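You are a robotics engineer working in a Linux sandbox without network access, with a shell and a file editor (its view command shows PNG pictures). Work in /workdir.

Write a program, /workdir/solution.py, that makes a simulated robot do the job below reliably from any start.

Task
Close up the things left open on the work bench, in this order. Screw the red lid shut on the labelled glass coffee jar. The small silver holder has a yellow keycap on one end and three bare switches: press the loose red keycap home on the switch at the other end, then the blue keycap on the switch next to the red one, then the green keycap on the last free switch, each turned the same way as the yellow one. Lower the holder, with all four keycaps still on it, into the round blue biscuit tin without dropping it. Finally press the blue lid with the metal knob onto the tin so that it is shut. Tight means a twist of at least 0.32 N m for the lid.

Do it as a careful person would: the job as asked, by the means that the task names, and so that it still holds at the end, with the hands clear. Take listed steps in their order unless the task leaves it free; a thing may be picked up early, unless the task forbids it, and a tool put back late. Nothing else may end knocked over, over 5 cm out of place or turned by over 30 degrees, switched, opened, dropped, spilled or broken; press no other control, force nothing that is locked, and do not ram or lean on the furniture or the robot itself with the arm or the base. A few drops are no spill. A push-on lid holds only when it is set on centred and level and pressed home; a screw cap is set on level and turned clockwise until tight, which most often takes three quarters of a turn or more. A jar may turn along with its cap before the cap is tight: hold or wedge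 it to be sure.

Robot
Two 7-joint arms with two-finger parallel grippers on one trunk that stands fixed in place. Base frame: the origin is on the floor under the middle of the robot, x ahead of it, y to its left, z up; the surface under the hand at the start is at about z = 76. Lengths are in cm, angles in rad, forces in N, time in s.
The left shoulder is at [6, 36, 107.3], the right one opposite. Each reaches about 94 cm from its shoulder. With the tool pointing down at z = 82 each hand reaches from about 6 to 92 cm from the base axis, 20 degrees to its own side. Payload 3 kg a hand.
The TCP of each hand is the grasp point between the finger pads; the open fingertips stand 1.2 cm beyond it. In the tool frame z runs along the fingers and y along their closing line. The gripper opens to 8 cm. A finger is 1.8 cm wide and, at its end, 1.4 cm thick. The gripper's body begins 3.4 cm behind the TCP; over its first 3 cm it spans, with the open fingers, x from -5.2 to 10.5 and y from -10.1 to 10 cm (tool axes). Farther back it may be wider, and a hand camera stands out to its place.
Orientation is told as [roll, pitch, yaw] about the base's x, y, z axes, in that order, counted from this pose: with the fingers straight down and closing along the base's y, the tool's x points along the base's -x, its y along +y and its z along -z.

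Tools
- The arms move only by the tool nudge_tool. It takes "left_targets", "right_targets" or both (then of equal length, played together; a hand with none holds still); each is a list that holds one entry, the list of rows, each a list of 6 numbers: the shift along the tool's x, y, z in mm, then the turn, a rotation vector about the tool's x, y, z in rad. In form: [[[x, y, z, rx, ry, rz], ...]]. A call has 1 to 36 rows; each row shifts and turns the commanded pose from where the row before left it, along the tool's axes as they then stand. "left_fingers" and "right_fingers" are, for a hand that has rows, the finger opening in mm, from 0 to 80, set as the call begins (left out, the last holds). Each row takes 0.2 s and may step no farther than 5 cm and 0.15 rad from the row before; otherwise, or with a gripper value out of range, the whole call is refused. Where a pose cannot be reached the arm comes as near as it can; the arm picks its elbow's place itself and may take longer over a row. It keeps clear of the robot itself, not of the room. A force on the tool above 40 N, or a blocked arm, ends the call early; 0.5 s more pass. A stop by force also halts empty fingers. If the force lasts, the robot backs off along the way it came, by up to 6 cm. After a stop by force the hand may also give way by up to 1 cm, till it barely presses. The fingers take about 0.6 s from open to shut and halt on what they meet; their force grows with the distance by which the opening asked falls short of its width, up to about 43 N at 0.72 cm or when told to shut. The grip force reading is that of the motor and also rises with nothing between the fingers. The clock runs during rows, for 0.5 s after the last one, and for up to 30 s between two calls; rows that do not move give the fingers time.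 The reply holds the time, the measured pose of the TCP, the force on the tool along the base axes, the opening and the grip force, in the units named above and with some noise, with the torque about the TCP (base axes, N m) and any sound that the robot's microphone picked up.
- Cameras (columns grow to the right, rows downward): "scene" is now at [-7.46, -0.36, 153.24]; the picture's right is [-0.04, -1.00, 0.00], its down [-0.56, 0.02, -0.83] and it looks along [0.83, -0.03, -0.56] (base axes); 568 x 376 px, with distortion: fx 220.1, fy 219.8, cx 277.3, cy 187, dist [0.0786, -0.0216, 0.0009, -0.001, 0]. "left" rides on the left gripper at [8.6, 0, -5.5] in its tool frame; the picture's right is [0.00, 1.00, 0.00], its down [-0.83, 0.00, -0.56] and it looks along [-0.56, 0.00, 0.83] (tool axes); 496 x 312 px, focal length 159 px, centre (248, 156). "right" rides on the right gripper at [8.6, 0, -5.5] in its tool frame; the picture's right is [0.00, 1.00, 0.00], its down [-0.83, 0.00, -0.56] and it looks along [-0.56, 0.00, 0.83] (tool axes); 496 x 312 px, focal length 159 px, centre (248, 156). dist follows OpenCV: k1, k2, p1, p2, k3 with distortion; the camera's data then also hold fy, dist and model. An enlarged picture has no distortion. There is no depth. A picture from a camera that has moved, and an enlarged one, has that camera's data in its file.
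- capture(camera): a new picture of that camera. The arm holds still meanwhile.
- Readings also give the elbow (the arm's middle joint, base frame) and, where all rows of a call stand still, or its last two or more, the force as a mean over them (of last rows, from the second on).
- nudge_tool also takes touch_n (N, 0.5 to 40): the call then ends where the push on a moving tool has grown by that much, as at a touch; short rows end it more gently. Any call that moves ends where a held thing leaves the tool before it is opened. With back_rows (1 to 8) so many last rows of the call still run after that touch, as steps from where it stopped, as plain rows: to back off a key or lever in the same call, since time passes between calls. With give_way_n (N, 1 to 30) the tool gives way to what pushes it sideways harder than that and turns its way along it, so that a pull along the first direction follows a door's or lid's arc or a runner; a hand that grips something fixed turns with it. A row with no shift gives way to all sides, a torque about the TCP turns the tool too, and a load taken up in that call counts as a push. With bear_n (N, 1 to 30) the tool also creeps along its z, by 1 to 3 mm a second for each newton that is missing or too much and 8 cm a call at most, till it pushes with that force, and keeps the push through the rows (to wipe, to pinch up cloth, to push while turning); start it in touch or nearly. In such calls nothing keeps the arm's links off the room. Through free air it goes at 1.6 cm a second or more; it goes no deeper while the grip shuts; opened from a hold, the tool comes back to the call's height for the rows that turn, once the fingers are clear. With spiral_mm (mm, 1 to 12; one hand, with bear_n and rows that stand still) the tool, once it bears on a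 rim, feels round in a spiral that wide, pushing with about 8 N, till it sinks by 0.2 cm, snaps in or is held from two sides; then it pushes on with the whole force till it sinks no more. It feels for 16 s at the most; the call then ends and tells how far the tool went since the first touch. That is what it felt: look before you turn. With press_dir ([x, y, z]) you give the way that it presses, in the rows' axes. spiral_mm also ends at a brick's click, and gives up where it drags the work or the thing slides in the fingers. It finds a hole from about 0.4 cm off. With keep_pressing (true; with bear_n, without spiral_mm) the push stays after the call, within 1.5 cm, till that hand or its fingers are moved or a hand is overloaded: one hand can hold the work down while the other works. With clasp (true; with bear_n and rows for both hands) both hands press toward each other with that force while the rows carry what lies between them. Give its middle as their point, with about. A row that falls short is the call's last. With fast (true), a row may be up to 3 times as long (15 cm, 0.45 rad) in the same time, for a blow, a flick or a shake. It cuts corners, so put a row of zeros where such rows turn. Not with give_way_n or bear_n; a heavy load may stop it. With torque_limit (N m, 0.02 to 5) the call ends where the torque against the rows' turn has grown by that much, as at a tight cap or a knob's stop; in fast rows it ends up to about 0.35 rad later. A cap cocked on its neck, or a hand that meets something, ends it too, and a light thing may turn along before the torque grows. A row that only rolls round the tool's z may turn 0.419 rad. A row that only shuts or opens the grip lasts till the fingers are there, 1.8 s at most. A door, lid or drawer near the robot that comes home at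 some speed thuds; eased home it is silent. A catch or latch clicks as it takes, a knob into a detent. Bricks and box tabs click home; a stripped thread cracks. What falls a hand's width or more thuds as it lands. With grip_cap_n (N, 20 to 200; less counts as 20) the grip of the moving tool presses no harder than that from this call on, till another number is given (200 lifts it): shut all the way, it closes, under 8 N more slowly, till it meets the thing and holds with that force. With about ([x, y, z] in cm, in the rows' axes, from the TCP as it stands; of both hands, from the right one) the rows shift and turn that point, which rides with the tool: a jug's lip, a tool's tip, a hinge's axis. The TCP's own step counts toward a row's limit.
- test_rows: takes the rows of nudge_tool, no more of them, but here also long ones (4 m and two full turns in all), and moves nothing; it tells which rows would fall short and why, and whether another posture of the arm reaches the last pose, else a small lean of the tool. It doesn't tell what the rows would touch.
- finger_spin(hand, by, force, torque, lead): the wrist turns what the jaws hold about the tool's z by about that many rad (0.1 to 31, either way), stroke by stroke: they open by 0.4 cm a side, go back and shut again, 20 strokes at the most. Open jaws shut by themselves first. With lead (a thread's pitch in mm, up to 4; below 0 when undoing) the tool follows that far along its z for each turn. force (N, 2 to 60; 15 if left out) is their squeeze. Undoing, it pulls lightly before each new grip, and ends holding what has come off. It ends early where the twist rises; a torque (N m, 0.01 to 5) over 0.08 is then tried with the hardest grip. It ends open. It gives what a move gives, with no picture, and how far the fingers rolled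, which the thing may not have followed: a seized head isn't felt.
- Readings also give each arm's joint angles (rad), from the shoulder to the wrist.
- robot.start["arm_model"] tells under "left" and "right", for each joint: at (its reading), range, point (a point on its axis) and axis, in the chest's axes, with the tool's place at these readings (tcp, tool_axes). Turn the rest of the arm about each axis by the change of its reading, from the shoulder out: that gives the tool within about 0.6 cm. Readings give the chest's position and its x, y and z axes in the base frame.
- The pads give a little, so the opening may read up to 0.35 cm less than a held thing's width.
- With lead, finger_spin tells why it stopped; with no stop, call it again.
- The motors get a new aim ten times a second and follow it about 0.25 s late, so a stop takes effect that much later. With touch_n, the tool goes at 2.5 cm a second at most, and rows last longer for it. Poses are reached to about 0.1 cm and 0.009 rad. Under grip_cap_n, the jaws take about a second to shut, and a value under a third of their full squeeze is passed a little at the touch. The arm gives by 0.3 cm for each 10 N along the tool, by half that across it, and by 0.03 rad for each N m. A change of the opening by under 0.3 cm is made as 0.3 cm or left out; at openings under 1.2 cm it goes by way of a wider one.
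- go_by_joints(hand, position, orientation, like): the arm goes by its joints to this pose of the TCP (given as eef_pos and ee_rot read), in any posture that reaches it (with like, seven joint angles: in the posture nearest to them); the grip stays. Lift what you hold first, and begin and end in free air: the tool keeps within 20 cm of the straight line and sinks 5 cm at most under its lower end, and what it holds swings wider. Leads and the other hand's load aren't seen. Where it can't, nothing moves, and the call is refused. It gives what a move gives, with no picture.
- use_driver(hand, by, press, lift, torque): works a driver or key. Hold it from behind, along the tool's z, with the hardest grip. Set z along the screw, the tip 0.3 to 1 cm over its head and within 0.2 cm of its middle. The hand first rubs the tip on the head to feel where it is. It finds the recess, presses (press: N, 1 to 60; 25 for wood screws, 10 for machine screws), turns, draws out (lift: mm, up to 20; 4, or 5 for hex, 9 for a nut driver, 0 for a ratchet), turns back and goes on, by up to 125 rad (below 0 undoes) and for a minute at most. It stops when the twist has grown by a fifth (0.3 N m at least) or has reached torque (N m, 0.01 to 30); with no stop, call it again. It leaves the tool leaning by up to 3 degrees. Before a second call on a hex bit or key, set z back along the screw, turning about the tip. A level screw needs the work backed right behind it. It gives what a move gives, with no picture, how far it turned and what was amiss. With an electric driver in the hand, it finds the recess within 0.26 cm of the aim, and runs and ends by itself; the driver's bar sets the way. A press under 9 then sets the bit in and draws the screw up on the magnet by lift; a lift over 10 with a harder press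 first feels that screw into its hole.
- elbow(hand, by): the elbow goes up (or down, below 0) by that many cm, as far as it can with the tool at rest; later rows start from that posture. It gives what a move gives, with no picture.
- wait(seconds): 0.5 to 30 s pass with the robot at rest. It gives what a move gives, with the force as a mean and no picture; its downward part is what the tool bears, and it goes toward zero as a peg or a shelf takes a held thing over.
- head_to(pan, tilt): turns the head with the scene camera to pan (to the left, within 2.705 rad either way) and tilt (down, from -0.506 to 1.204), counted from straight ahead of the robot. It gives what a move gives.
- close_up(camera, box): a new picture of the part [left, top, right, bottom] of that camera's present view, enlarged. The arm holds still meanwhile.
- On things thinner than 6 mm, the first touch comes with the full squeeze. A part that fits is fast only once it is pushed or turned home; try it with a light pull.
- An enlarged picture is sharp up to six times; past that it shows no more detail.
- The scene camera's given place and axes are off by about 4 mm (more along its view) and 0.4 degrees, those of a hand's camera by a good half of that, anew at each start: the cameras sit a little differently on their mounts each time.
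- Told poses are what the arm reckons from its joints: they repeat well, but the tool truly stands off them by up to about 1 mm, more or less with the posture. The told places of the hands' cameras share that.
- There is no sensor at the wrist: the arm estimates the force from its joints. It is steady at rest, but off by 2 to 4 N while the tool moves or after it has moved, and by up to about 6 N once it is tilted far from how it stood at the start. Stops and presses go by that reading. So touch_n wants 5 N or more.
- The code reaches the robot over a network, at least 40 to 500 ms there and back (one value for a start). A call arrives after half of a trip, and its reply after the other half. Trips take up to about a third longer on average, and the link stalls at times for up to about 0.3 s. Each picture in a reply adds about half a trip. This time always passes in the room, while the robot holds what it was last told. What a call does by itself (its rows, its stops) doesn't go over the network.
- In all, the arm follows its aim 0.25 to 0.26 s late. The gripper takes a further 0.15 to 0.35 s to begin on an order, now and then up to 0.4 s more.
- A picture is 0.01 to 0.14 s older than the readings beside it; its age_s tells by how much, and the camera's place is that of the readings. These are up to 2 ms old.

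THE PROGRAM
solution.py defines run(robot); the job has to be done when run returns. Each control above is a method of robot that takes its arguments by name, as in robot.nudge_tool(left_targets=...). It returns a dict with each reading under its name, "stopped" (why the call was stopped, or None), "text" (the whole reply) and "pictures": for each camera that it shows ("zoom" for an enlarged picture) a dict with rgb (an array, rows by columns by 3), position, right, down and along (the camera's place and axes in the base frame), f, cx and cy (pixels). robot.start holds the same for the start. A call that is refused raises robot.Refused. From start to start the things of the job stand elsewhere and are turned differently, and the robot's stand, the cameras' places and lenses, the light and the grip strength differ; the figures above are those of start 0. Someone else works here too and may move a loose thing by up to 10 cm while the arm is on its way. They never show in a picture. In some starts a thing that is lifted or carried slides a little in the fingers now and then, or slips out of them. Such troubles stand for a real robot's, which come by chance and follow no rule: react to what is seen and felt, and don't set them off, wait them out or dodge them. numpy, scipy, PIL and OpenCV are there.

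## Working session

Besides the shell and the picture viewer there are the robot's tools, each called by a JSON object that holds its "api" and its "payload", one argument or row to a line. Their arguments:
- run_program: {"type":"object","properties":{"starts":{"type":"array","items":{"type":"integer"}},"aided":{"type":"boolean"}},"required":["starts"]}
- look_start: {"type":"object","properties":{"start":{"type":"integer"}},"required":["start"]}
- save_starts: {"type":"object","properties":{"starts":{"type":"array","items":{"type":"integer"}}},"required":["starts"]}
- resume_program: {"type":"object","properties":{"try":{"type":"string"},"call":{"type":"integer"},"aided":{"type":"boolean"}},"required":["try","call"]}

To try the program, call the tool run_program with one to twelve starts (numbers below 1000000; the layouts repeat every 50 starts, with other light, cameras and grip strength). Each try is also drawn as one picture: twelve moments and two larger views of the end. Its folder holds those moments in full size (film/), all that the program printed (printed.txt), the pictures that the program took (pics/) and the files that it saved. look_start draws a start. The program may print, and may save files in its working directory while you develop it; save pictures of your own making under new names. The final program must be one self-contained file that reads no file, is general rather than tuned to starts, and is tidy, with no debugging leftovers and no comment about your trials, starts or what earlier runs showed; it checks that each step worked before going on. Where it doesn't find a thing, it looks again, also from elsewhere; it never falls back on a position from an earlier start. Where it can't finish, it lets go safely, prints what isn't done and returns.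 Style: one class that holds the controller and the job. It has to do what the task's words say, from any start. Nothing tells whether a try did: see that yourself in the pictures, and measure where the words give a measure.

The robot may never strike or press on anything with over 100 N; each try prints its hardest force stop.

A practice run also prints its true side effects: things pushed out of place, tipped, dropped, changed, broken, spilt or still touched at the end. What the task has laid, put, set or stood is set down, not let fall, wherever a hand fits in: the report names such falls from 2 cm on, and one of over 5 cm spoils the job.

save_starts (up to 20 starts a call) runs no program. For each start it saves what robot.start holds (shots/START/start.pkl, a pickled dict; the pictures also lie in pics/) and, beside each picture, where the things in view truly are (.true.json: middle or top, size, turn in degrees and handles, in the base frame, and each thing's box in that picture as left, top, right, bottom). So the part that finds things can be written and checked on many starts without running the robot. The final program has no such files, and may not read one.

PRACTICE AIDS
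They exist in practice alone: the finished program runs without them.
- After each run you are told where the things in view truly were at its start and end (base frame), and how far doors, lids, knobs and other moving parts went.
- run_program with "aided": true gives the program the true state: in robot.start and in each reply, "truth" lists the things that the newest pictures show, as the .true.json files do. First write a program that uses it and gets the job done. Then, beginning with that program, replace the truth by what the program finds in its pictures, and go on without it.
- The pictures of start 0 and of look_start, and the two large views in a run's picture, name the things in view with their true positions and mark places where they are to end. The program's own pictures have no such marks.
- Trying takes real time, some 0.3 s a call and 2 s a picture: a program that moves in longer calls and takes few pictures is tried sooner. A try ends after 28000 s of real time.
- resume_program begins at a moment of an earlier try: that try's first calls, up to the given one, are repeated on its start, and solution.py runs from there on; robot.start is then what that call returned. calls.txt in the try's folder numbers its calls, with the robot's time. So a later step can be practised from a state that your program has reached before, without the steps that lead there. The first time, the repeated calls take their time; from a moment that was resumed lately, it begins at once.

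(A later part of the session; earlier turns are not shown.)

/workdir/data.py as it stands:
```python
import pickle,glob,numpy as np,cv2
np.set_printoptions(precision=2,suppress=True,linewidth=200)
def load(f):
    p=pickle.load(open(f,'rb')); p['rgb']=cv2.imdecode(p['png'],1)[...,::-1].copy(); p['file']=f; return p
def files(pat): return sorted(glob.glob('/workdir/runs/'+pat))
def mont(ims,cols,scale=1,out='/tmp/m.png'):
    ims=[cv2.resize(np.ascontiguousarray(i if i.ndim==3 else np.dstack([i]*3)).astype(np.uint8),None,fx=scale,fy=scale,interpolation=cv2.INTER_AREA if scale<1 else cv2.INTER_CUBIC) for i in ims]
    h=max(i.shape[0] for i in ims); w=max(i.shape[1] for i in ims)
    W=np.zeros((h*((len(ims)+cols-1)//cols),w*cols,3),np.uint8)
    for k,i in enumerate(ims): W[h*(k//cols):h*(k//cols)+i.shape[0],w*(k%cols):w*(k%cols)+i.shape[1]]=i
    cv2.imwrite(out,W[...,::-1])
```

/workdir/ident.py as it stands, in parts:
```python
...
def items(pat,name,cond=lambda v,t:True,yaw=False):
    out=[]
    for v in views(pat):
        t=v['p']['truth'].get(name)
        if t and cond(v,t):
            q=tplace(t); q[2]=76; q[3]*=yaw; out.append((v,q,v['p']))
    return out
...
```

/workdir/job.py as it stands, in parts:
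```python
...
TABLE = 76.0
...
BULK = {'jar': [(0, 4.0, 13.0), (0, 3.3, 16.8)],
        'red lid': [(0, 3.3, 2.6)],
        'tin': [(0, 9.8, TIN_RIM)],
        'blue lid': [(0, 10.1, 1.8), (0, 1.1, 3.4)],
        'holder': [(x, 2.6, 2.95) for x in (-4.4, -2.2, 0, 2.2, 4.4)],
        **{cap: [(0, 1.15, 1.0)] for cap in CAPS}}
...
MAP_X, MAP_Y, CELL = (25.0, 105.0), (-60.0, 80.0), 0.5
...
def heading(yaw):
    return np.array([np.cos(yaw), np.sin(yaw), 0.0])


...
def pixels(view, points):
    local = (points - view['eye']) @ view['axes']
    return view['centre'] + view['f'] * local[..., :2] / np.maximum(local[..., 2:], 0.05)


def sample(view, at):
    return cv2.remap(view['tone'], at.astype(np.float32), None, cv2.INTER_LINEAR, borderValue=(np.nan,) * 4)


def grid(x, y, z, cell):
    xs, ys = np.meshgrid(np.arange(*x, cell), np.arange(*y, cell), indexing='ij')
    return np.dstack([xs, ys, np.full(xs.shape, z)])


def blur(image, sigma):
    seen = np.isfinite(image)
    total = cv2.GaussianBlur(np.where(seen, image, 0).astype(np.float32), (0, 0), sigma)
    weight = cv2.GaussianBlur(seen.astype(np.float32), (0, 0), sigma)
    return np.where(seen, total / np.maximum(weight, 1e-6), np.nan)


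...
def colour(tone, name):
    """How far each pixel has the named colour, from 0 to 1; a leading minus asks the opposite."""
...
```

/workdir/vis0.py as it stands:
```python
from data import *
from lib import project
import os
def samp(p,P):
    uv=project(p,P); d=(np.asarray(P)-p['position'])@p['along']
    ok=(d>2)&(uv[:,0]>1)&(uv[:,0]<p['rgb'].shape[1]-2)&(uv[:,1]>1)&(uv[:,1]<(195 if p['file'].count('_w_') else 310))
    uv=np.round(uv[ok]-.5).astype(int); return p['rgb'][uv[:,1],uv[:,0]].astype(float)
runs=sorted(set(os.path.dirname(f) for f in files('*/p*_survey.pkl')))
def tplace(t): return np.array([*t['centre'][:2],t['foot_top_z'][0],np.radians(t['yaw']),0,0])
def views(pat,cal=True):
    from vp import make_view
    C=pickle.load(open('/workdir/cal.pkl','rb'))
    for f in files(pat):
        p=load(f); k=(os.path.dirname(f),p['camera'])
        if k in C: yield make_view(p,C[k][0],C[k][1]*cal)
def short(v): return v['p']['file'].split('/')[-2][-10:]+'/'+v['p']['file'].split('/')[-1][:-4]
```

```bash
cd /workdir && cat > vs.sh <<'E'
for d in /workdir/runs/$1*; do echo "== $d"; grep -h "${2:-TROUBLE\|REFUSED\|DRIFT\|ERR\|INHAND\|search\|FOUND\|locate\|letter\|mount_e\|passed its\|held thing left}" $d/log.txt | sed 's/  */ /g;s/array//g' | cut -c1-${3:-260} | uniq | head -${4:-90}; done
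E
sh vs.sh 033; tail -22 runs/033_start0/log.txt | sed 's/  */ /g' | cut -c1-150 | head -14
```

```text
== /workdir/runs/033_start0
 mount_error [-0.28 -0.19 0.45 -0.12 0.06 0. ]
 mount_error [-0.06 0.09 -0.02 0.11 0.13 -0.02]
 search ['red lid']0.70 [49. 24. 0.] 0.33 [ 53.5 -46.75 0. ] 0.30 [ 92.25 -10.25 0. ]
 search ['shut jar']0.17 [ 74.5 -15.75 0. ] 0.15 [75.5 30.25 0. ] 0.12 [ 53. -42.25 0. ]
 search ['jar']0.33 [53.75 32.75 0. ] 0.12 [ 67.25 -43.5 0. ] 0.09 [ 67.25 -37. 0. ]
 search ['red lid']0.70 [49. 24. 0.] 0.33 [ 53.5 -46.75 0. ] 0.30 [ 92.25 -10.25 0. ]
 search ['tin']0.71 [ 69.75 -17. 0. ] 0.25 [ 72. -39.75 0. ] 0.16 [ 68.75 -43.75 0. ]
 search ['blue lid']0.92 [50. -6. 0.] 0.25 [54.25 -8.75 0. ] 0.24 [45.75 -3.25 0. ]
 search ['holder']0.84 [70.75 8. 6.11] 0.22 [78.5 6.75 2.97] 0.19 [75.5 11. 4.54]
 search ['red keycap']0.93 [68.75 20. 0. ] 0.28 [83.5 76.5 0. ] 0.22 [79.75 47. 0. ]
 search ['blue keycap']0.97 [61. 20. 0.] 0.19 [83.5 79.75 0. ] 0.17 [93. 25.75 0. ]
 search ['green keycap']0.91 [68.75 0. 0. ] 0.25 [88. 35. 0.] 0.19 [88.75 30. 0. ]
 FOUND ['jar [-0.15 -0.35] yaw 0.000 tilt 0', 'red lid [0. 0.] yaw 0.000 tilt 0', 'tin [-0.25 0. ] yaw 0.000 tilt 0', 'blue lid [-0.5 0. ] yaw 0.000 tilt 0', 'holder [-0.55 0. ] yaw 0.000 tilt 0', 'red keycap [-0.25 0. ] yaw 0.000 tilt 0', 'blue keycap [0. 0.]
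 mount_error [ 0.01 0.06 0.11 0.05 -0.01 0.01]
TROUBLE no clear way for the right hand
== /workdir/runs/033_start3
 mount_error [-0.15 -0.05 0.08 0. -0.05 -0.05]
 mount_error [ 0.14 -0.18 -0.06 -0.02 0.11 -0.07]
 search ['red lid']0.77 [48.75 19.5 0. ] 0.36 [ 93.25 -14.75 0. ] 0.35 [ 54.25 -52.25 0. ]
 search ['shut jar']0.36 [ 74.75 -18.25 0. ] 0.14 [68. 55. 0.] 0.12 [ 53. -45.5 0. ]
 search ['jar']0.39 [59. 44.25 0. ] 0.10 [ 67. -39.5 0. ] 0.10 [89.25 51.5 0. ]
 search ['red lid']0.77 [48.75 19.5 0. ] 0.36 [ 93.25 -14.75 0. ] 0.35 [ 54.25 -52.25 0. ]
 search ['tin']0.71 [ 70.25 -22.25 0. ] 0.29 [ 71. -46.25 0. ] 0.17 [ 65.75 -20. 0. ]
 search ['blue lid']0.96 [ 50.25 -11. 0. ] 0.23 [53. -6.75 0. ] 0.23 [ 54.75 -13.25 0. ]
 search ['holder']0.73 [68.75 6. 4.01] 0.19 [69.25 0.75 2.44] 0.17 [63.25 5.75 5.59]
 search ['red keycap']0.89 [69. 15.25 0. ] 0.24 [80. 41.25 0. ] 0.22 [83.25 69.5 0. ]
 search ['blue keycap']0.93 [61. 15.25 0. ] 0.33 [83.25 73.75 0. ] 0.26 [89.25 31.5 0. ]
 search ['green keycap']0.93 [68.75 -4.75 0. ] 0.23 [88.5 26.75 0. ] 0.21 [87.75 34. 0. ]
 FOUND ['jar [ 0.1 -0.55] yaw 0.000 tilt 0', 'red lid [-0.25 0.5 ] yaw 0.000 tilt 0', 'tin [ 0.25 -0.25] yaw 0.000 tilt 0', 'blue lid [-0.25 0. ] yaw 0.000 tilt 0', 'holder [-0.15 -0.1 ] yaw -0.052 tilt 0', 'red keycap [0. 0.25] yaw 0.000 tilt 0', 'blue keycap
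 mount_error [ 0. -0.05 0.27 0.02 -0.01 0.01]
 mount_error [-0.02 0.01 -0.1 -0.01 0.01 0. ]
 locate q 0.81 [68.93 5.99 76. 4.07 0. 0. ]
 ERR left holder [ 0.03 -0.11] yaw 0.006 tilt 0
 read_letter [0.94 0.6 0.77 0.61]
 locate q 0.88 [49.05 18.92 76. 0. 0. 0. ]
 ERR left red lid [ 0.05 -0.08] yaw 0.000 tilt 0
 locate q 0.94 [58.89 44.79 76. 0. 0. 0. ]
 ERR left jar [-0.01 -0.01] yaw 0.000 tilt 0
 INHAND red lid q 1.00 [ 0.07 0.02 -0.02] roll 0.000 ('true', ([ 0.03, -0.03, 0.73]), 0)
DRIFT jar [58.9, 44.7, 84.2] 124.0 -> [59.0, 45.0, 84.1] 96.0 tilt 0
 locate q 0.83 [58.98 44.84 76. 0. 0. 0. ]
 ERR left jar [-0.02 -0.06] yaw 0.000 tilt 0
DRIFT jar [53.0, 35.9, 84.2] 83.0 -> [53.1, 35.5, 84.1] 84.0 tilt 0
 94 212.9 l travel<fetch<relocate [52.86 35.81 99.13 0. 0. -0. ] F [-1.0, -1.6, -1.0] Tz 0.01 g 7.97 0.0 
 locate q 0.66 [53.13 35.45 76. 0. 0. 0. ]
 ERR left jar [ 0.03 -0.05] yaw 0.000 tilt 0
 96 213.8 l take<fetch<relocate [53.16 35.41 99.14 0. 0. -0. ] F [-1.9, -1.7, -0.7] Tz -0.1 g 7.97 0.1 
 99 222.0 l travel<set_down<relocate [58.92 44.24 92.49 0. 0. -0. ] F [-2.2, 0.5, -4.0] Tz 0.08 g 6.51 29.8 ([58.9, 44.3, 84.6], 0) 
100 223.7 l lower<set_down<relocate [58.94 44.28 92.11 0. 0. -0. ] F [-2.1, -0.9, -3.5] Tz 0.04 g 6.51 30.2 ([58.9, 44.3, 84.2], 0) ['stopped in row 6 (left hand): the force on the tool changed by as much as was asked; the commanded pose now li']
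102 226.4 l let_go<set_down<relocate [58.93 44.31 95.69 0. 0. -0. ] F [-0.3, -1.2, 0.9] Tz -0.09 g 7.99 0.0 
 locate q 0.77 [58.94 44.33 76. 0. 0. 0. ]
 ERR left jar [ 0.04 -0.07] yaw 0.000 tilt 0
104 231.8 l travel<fetch<relocate [69.05 6.02 84.74 -2.21 0. 0. ] F [-1.6, 1.0, -0.3] Tz -0.09 g 5.8 0.0 
 locate q 0.90 [68.92 6. 76. 4.07 0. 0. ]
 ERR left holder [ 0.02 -0.1 ] yaw 0.002 tilt 0
106 232.8 l take<fetch<relocate [69.05 6.03 84.76 -2.21 0. 0. ] F [-1.6, 1.0, -0.2] Tz -0.09 g 5.8 0.1 
111 242.1 l travel<set_down<relocate [68.92 6.01 78.23 -2.73 0. 0. ] F [-2.7, 0.3, -0.9] Tz 0.05 g 4.17 29.9 ([69.0, 6.0, 77.4], 0) 
112 244.1 l lower<set_down<relocate [68.97 5.97 77.77 -2.73 0. 0. ] F [-2.7, 0.3, -0.3] Tz 0.01 g 4.17 29.9 ([69.0, 6.0, 77.0], 0) ['stopped in row 6 (left hand): the force on the tool changed by as much as was asked; the commanded pose now li']
114 246.8 l let_go<set_down<relocate [68.94 5.97 81.23 -2.74 0. 0. ] F [-0.8, 1.7, -1.7] Tz -0.08 g 5.77 0.1 
 locate q 0.90 [69.04 5.89 76. 3.55 0. 0. ]
 ERR left holder [ 0.04 -0.11] yaw 0.006 tilt 0
 locate q 0.95 [69.01 14.91 76. 0. 0. 0. ]
 read_letter [0.98 0.44 0.37 0.45]
 ERR left red keycap [ 0.01 -0.09] yaw 0.003 tilt 0
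 locate q 0.78 [69.04 14.98 76. 0.03 0. 0. ]
 read_letter [0.93 0.46 0.42 0.46]
 ERR left red keycap [ 0.04 -0.02] yaw 0.027 tilt 0
DRIFT red keycap [69.2, 15.0, 76.6] 12.0 -> [69.1, 15.1, 77.1] 12.0 tilt 9
 locate q 0.73 [69.03 5.91 76. 3.55 0. 0. ]
 ERR left holder [ 0.03 -0.09] yaw 0.006 tilt 0
 INHAND red keycap q 0.71 [-0.25 0.17 0.05] roll -0.179 ('true', ([-0.11, 0.1 , 0.58]), 10)
 locate q 0.95 [61.01 14.93 76. 0. 0. 0. ]
 read_letter [0.96 0.46 0.21 0.48]
 ERR left blue keycap [ 0.01 -0.07] yaw 0.002 tilt 0
 locate q 0.95 [61.02 14.92 76. -0.01 0. 0. ]
 read_letter [0.95 0.47 0.23 0.44]
 ERR left blue keycap [ 0.02 -0.08] yaw -0.006 tilt 0
DRIFT blue keycap [61.0, 14.9, 76.6] -1.0 -> [61.0, 14.9, 77.1] -1.0 tilt 6
 locate q 0.84 [69.09 5.75 76. 3.54 0. 0. ]
 ERR left holder [-0.01 -0.15] yaw -0.003 tilt 0
 INHAND blue keycap q 0.94 [-0.12 0.12 0.13] roll 0.110 ('true', ([ 0.1 , -0.03, 0.7 ]), 6)
 locate q 0.91 [69.05 -5.07 76. -0. 0. 0. ]
 read_letter [0.97 0.26 0.69 0.24]
 ERR left green keycap [ 0.05 -0.07] yaw -0.001 tilt 0
171 347.4 r travel<fetch<relocate [68.96 -5.04 81.62 -1.22 0. -0. ] F [0.0, -1.4, -0.8] Tz -0.04 g 2.79 0.1 
 locate q 0.95 [69.09 -4.96 76. -0.01 0. 0. ]
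 read_letter [0.95 0.26 0.71 0.21]
 ERR right green keycap [0.09 0.04] yaw -0.006 tilt 0
173 348.5 r take<fetch<relocate [69.03 -4.89 81.64 -1.23 -0. -0. ] F [0.1, -0.3, 0.2] Tz -0.17 g 2.79 0.1 
DRIFT green keycap [69.0, -5.0, 76.6] 21.0 -> [69.0, -5.0, 77.0] 21.0 tilt 9
183 362.8 r travel<set_down<relocate [69.08 -5.11 77.69 -0.78 -0. 0. ] F [0.1, 0.5, 1.8] Tz 0.0 g 1.64 10.3 ([69.0, -5.2, 77.0], 9) 
184 364.1 r lower<set_down<relocate [69.08 -5.11 77.3 -0.78 -0. 0. ] F [-1.4, -1.4, 4.8] Tz 0.09 g 1.64 10.2 ([69.0, -5.2, 76.6], 9) 
186 367.3 r let_go<set_down<relocate [69.05 -5.13 80.58 -0.78 -0. 0. ] F [0.4, -1.7, 0.9] Tz -0.19 g 2.84 0.2 
 locate q 0.97 [69.01 -5.12 76. 0.8 0. 0. ]
 read_letter [0.96 0.26 0.67 0.22]
 ERR right green keycap [0.11 0.08] yaw -0.003 tilt 0
 locate q 0.98 [68.96 -5.27 76. 0.8 0. 0. ]
 read_letter [0.96 0.26 0.67 0.24]
 ERR left green keycap [ 0.06 -0.07] yaw -0.007 tilt 0
DRIFT green keycap [69.0, -5.3, 76.5] 58.0 -> [69.0, -5.0, 76.6] 66.0 tilt 8
DRIFT green keycap [69.0, -5.0, 76.6] 66.0 -> [69.0, -5.1, 77.1] 66.0 tilt 8
 locate q 0.86 [69.18 5.69 76. 3.53 0. 0. ]
 ERR left holder [-0.02 -0.11] yaw 0.005 tilt 0
 INHAND green keycap q 0.74 [ 0. -0.18 0.09] roll 0.137 ('true', ([ 0.24, -0.04, 0.62]), 8)
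 locate q 0.58 [ 69.98 -21.98 76. 0. 0. 0. ]
 ERR right tin [-0.02 0.02] yaw 0.000 tilt 0
 34 capture right low
 mount_error [ 0.01 0.06 0.11 0.05 -0.01 0.01]
TROUBLE no clear way for the right hand
PRINT trouble: no clear way for the right hand
 35 77.7 r set_fingers<recover<_run_code [63.61 14.36 81.96 3.82 0. 0. ] F [-0.7, -1.3, 1.1] Tz 0.11 g 8.0 0.0 
 36 79.8 r recover<_run_code<_run_module_as_main [63.65 14.4 97.99 3.82 0. 0. ] F [-2.4, 0.4, 1.0] Tz 0.03 g 8.0 0.1 
PRINT trouble: no clear way for the right hand
 37 81.0 r set_fingers<recover<finish [63.66 14.39 97.96 3.82 0. 0. ] F [-2.3, 0.8, 0.7] Tz 0.06 g 8.0 0.1 
 38 81.8 r recover<finish<_run_code [63.66 14.39 97.96 3.82 0. 0. ] F [-2.5, 0.5, 0.7] Tz 0.05 g 8.0 0.1 
TROUBLE no clear way for the right hand
PRINT trouble: no clear way for the right hand
 39 83.0 r set_fingers<recover<_run_code [63.66 14.39 97.96 3.82 0. 0. ] F [-2.4, 0.8, 0.7] Tz 0.05 g 8.0 0.1 
 40 83.7 r recover<_run_code<_run_module_as_main [63.66 14.39 97.96 3.82 0. 0. ] F [-2.3, 0.7, 0.8] Tz 0.05 g 8.0 0.0 
PRINT trouble: no clear way for the right hand
```

View /workdir/runs/033_start3/film.png

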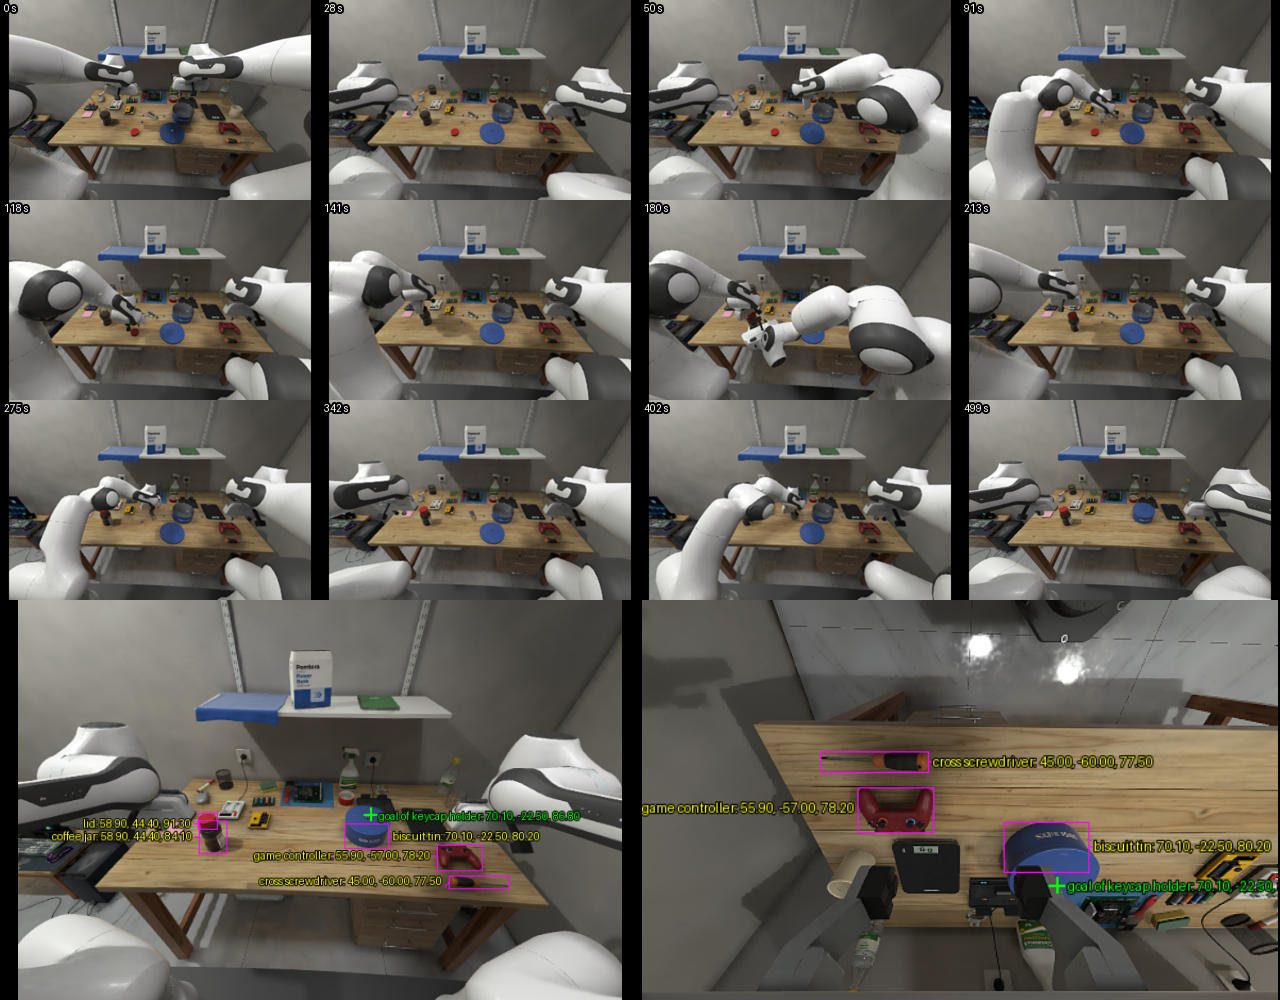

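```bash
cd /workdir && sed -n '/look_into_tin/,$p' runs/033_start3/log.txt | sed 's/  */ /g' | cut -c1-210; cat > mp.py <<'E'
import sys
from data import *
ims=[]
for f in files(sys.argv[1]+'*/map*.pkl')[:6]:
    c,e,P=pickle.load(open(f,'rb'))
    im=np.dstack([np.where(e>0,200,60)]*3); im[c<=0]=(200,0,0)
    im=im.astype(np.uint8)
    for n,p in P.items(): cv2.circle(im,(int((p[1]+60)*2),int((p[0]-25)*2)),2,(0,0,255),-1)
    ims.append(im[::-1,::-1])
mont(ims,3,1.5)
E
python3 mp.py 033
```

```text
213 419.7 r travel<look_into_tin<pack_holder [ 74.24 -22.23 97.48 0. -0.01 0. ] F [0.0, -0.5, 0.5] Tz 0.02 g 2.84 0.0 
214 close_up right tin
 locate q 0.58 [ 69.98 -21.98 76. 0. 0. 0. ]
 ERR right tin [-0.02 0.02] yaw 0.000 tilt 0
215 427.3 r travel<fetch<pack_holder [70.27 6.09 84.95 3.53 0.26 0. ] F [-1.4, -0.9, 0.6] Tz -0.08 g 5.84 0.0 
216 close_up right holder
 locate q 0.78 [69.09 5.74 76. 3.53 0. 0. ]
 ERR right holder [0.09 0.04] yaw 0.008 tilt 0
217 428.8 r take<fetch<pack_holder [70.14 6.21 84.95 3.53 0.26 0. ] F [-1.2, -1.7, -0.5] Tz -0.03 g 5.84 0.0 
218 432.6 r lower<take<fetch [70.23 6.25 78.05 3.53 0.26 0. ] F [0.4, -0.1, 0.5] Tz 0.14 g 5.84 0.1 
219 433.3 r settle<take<fetch [70.23 6.23 78.02 3.53 0.26 0. ] F [0.5, -0.2, 0.4] Tz 0.15 g 5.84 0.0 
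220 435.3 r set_fingers<take<fetch [70.25 6.2 78.01 3.54 0.26 0. ] F [-1.4, -1.2, -0.8] Tz 0.19 g 4.17 30.1 
221 436.9 r raise_elbow<travel<pack_holder [70.23 6.13 78.03 3.54 0.26 0. ] F [-1.5, -1.5, 1.5] Tz 0.15 g 4.17 30.0 ([69.0, 5.6, 77.0], 0) ['right hand out of reach, approached as far as the arm can: row 1']
222 444.7 r travel<pack_holder<_run_code [ 68.59 -15.88 88.62 0.59 0.26 0. ] F [-0.1, -1.5, -0.3] Tz -0.24 g 4.17 30.2 ([69.6, -15.2, 87.5], 0) 
223 446.9 r travel<pack_holder<_run_code [ 68.23 -20.33 88.57 0.01 0.26 0. ] F [-0.1, -1.8, -1.4] Tz -0.03 g 4.17 29.7 ([69.4, -20.4, 87.5], 0) 
224 close_up right tin
 locate q 0.77 [ 70.05 -21.91 76. 0. 0. 0. ]
 ERR right tin [0.05 0.09] yaw 0.000 tilt 0
225 448.7 r pack_holder<_run_code<_run_module_as_main [ 68.22 -20.27 88.64 0. 0.26 0.38] F [-0.9, 0.5, -1.5] Tz -0.09 g 4.17 30.3 ([69.4, -19.9, 87.6], 22) 
226 456.2 r pack_holder<_run_code<_run_module_as_main [ 68.07 -18.63 79.1 0. 0.26 0.38] F [0.5, -0.5, -2.3] Tz 0.03 g 4.17 29.7 ([69.3, -18.3, 78.1], 22) ['stopped in row 35 (right hand): the force on the tool 
DRIFT holder [69.3, -18.3, 78.1] 0.0 -> [69.4, -17.9, 77.4] 0.0 tilt 0
DRIFT tin [70.0, -22.0, 80.2] -90.0 -> [70.1, -22.3, 80.2] -90.0 tilt 0
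227 457.8 r set_fingers<pack_holder<_run_code [ 68.04 -18.62 79.12 0. 0.26 0.38] F [-0.5, 0.4, 1.9] Tz -0.12 g 4.35 0.1 
228 459.4 r set_fingers<pack_holder<_run_code [ 68.09 -18.58 79.22 0. 0.26 0.38] F [-0.6, 3.0, 3.1] Tz 0.04 g 4.91 0.0 
229 462.0 r pack_holder<_run_code<_run_module_as_main [ 68.21 -20.27 88.64 0. 0.26 0.38] F [-0.7, -0.2, 1.2] Tz -0.06 g 4.96 0.1 
230 463.4 r pack_holder<_run_code<_run_module_as_main [ 68.24 -20.28 90.58 -0. 0. 0.01] F [-1.1, -1.1, -0.3] Tz -0.09 g 4.96 0.0 
PRINT done: lowering the holder into the tin
231 465.1 r travel<look_into_tin<shut_tin [ 74.06 -21.89 97.49 -0. 0. 0. ] F [-0.4, -1.5, -0.1] Tz 0.11 g 4.96 0.0 
232 close_up right tin
 locate q 0.62 [ 70.13 -22.45 76. 0. 0. 0. ]
 ERR right tin [0.03 0.05] yaw 0.000 tilt 0
233 468.5 r travel<fetch<shut_tin [ 50.35 -10.99 87.24 -0. 0. 0. ] F [-0.4, -1.6, -0.8] Tz 0.15 g 4.56 0.1 
234 close_up right blue lid
 locate q 0.97 [ 50.57 -10.91 76. 0. 0. 0. ]
 ERR right blue lid [0.07 0.09] yaw 0.000 tilt 0
235 469.4 r take<fetch<shut_tin [ 50.68 -10.9 87.24 -0. 0. 0. ] F [-0.1, -0.5, 0.1] Tz 0.12 g 4.56 0.0 
236 473.6 r lower<take<fetch [ 50.61 -10.94 79.39 -0. 0. 0. ] F [0.4, -0.2, 2.5] Tz 0.01 g 4.56 0.1 
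237 474.4 r settle<take<fetch [ 50.61 -10.9 79.25 -0. 0. 0. ] F [0.6, 0.2, 1.9] Tz 0.02 g 4.56 0.0 
238 475.1 r settle<take<fetch [ 50.61 -10.9 79.15 -0. -0. -0. ] F [-0.6, 0.5, 1.4] Tz 0.06 g 4.56 0.0 
239 475.9 r settle<take<fetch [ 50.59 -10.87 79.2 -0. -0. 0. ] F [-1.5, 0.7, 0.9] Tz 0.0 g 4.56 0.0 
240 477.9 r set_fingers<take<fetch [ 50.58 -10.87 79.2 -0. -0. 0. ] F [-2.5, 0.9, 1.4] Tz 0.06 g 2.02 29.8 
241 481.9 r travel<shut_tin<_run_code [ 70.14 -22.33 88.65 0. -0. 0. ] F [-0.4, 0.1, -1.6] Tz -0.02 g 2.02 29.7 ([70.1, -22.4, 87.1], 0) 
242 482.6 r settle<shut_tin<_run_code [ 70.16 -22.49 88.73 -0. -0. -0. ] F [-0.9, -2.1, -1.7] Tz 0.13 g 2.02 30.5 ([70.1, -22.5, 87.2], 0) 
243 483.4 r settle<shut_tin<_run_code [ 70.06 -22.48 88.69 -0. 0.01 -0. ] F [-0.8, -1.0, -2.1] Tz -0.06 g 2.02 30.3 ([70.0, -22.5, 87.1], 1) 
244 484.2 r settle<shut_tin<_run_code [ 70.15 -22.44 88.65 -0. 0.01 -0. ] F [-1.7, -1.2, -1.7] Tz 0.07 g 2.02 29.7 ([70.1, -22.5, 87.1], 1) 
245 487.4 r lower<shut_tin<_run_code [ 70.22 -22.45 86.44 -0. 0. 0. ] F [-0.9, -2.2, -0.2] Tz 0.07 g 2.02 30.5 ([70.1, -22.5, 84.9], 0) ['stopped in row 13 (right hand): the force on the tool changed by as much
246 489.1 r press<shut_tin<_run_code [ 70.19 -22.46 86.32 -0. 0. -0. ] F [-2.2, -2.9, 6.4] Tz 0.05 g 2.02 30.0 ([70.1, -22.5, 84.8], 0) ['heard: snap']
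247 490.1 r press<shut_tin<_run_code [ 70.16 -22.45 86.32 -0. 0. -0. ] F [-0.2, -3.7, 0.0] Tz -0.18 g 2.02 30.0 ([70.1, -22.5, 84.8], 0) 
248 491.7 r set_fingers<let_go<shut_tin [ 70.15 -22.41 86.32 0. 0. -0. ] F [0.3, -1.8, 0.2] Tz 0.0 g 4.61 0.0 
249 492.9 r let_go<shut_tin<_run_code [ 70.11 -22.37 89.81 -0. 0. 0. ] F [-0.7, -1.2, -1.1] Tz -0.17 g 4.61 0.1 
PRINT done: shutting the tin
PRINT done: standing the jar back
250 494.4 r set_fingers<recover<finish [ 70.1 -22.47 89.8 0. 0. -0. ] F [-1.0, -1.3, -0.9] Tz -0.14 g 5.81 0.1 
251 496.2 r recover<finish<_run_code [ 70.15 -22.43 98. 0. 0. -0. ] F [-1.3, 0.1, 1.9] Tz -0.15 g 5.81 0.1 
252 499.4 r travel<park<finish [ 38.05 -44.18 107.86 0.01 -0.01 0. ] F [0.3, 0.7, 0.2] Tz 0.05 g 5.81 0.0 
```

View /tmp/m.png

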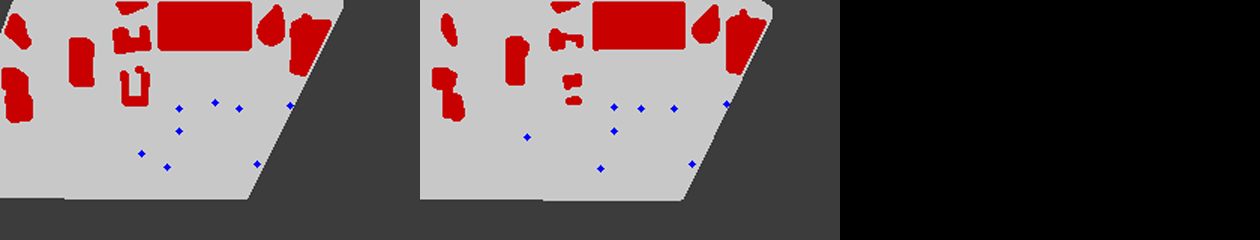

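```bash
cd /workdir && cat > ev8.py <<'E'
from vis0 import *
from job import *
from dev import tname
D=[]; seen=set()
for r in runs:
    s=r.split('start')[1]
    if s in seen: continue
    vs=list(views(r.split('/')[-1]+'/p*_w_survey.pkl')); T={}
    if len(vs)<10: continue
    seen.add(s)
    for v in vs: T.update(v['p']['truth'])
    D.append((vs,T))
ims=[]
for vs,T in D[:12]:
    places={n:np.r_[T[n]['centre'][:2],76,np.radians(T[n]['yaw'])] for n in BULK if n in T}
    plane = grid(MAP_X, MAP_Y, TABLE, CELL)
    W=np.sort(np.nan_to_num([blur(colour(sample(view, pixels(view, plane)), 'wood'),.8) for view in vs]),axis=0)
    wood=W[-2:].mean(0)>.7
    labels, _ = ndimage.label(ndimage.binary_opening(wood, np.ones((5, 5))))
    cells=np.argwhere((labels>0)&(np.bincount(labels.ravel())[labels]>400)).astype(np.int32)
    table = cv2.fillConvexPoly(np.zeros(wood.shape, np.uint8), cv2.convexHull(cells[:, ::-1].copy()), 1)
    edge = CELL * ndimage.distance_transform_edt(table)
    other = (edge > 1.5) & ~wood
    for name, place in places.items():
        for shift, radius, _ in BULK[name]:
            other &= np.linalg.norm(plane - place[:3] - shift * heading(place[3]), axis=2) > radius + 1.0
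    other = ndimage.binary_opening(other, np.ones((3, 3)))
    other = ndimage.binary_fill_holes(ndimage.binary_closing(other, np.ones((7, 7))))
    im=np.dstack([np.where(edge>0,100+W[-2:].mean(0)*130,40)]*3); im[other]*=(1.6,.5,.5); im=np.clip(im,0,255).astype(np.uint8)
    t=T['cell tester']; c=np.array(t['centre'][:2]); h=np.array(t['size'][1::-1])/2
    cv2.rectangle(im,*[tuple((((c+s*h)-[25,-60])*2).round().astype(int)[::-1].tolist()) for s in(-1,1)],(0,0,255),1)
    ims.append(im[::-1,::-1])
mont(ims,3,1.5)
E
python3 ev8.py; rm -f log.txt
```

```text
(no output)
```

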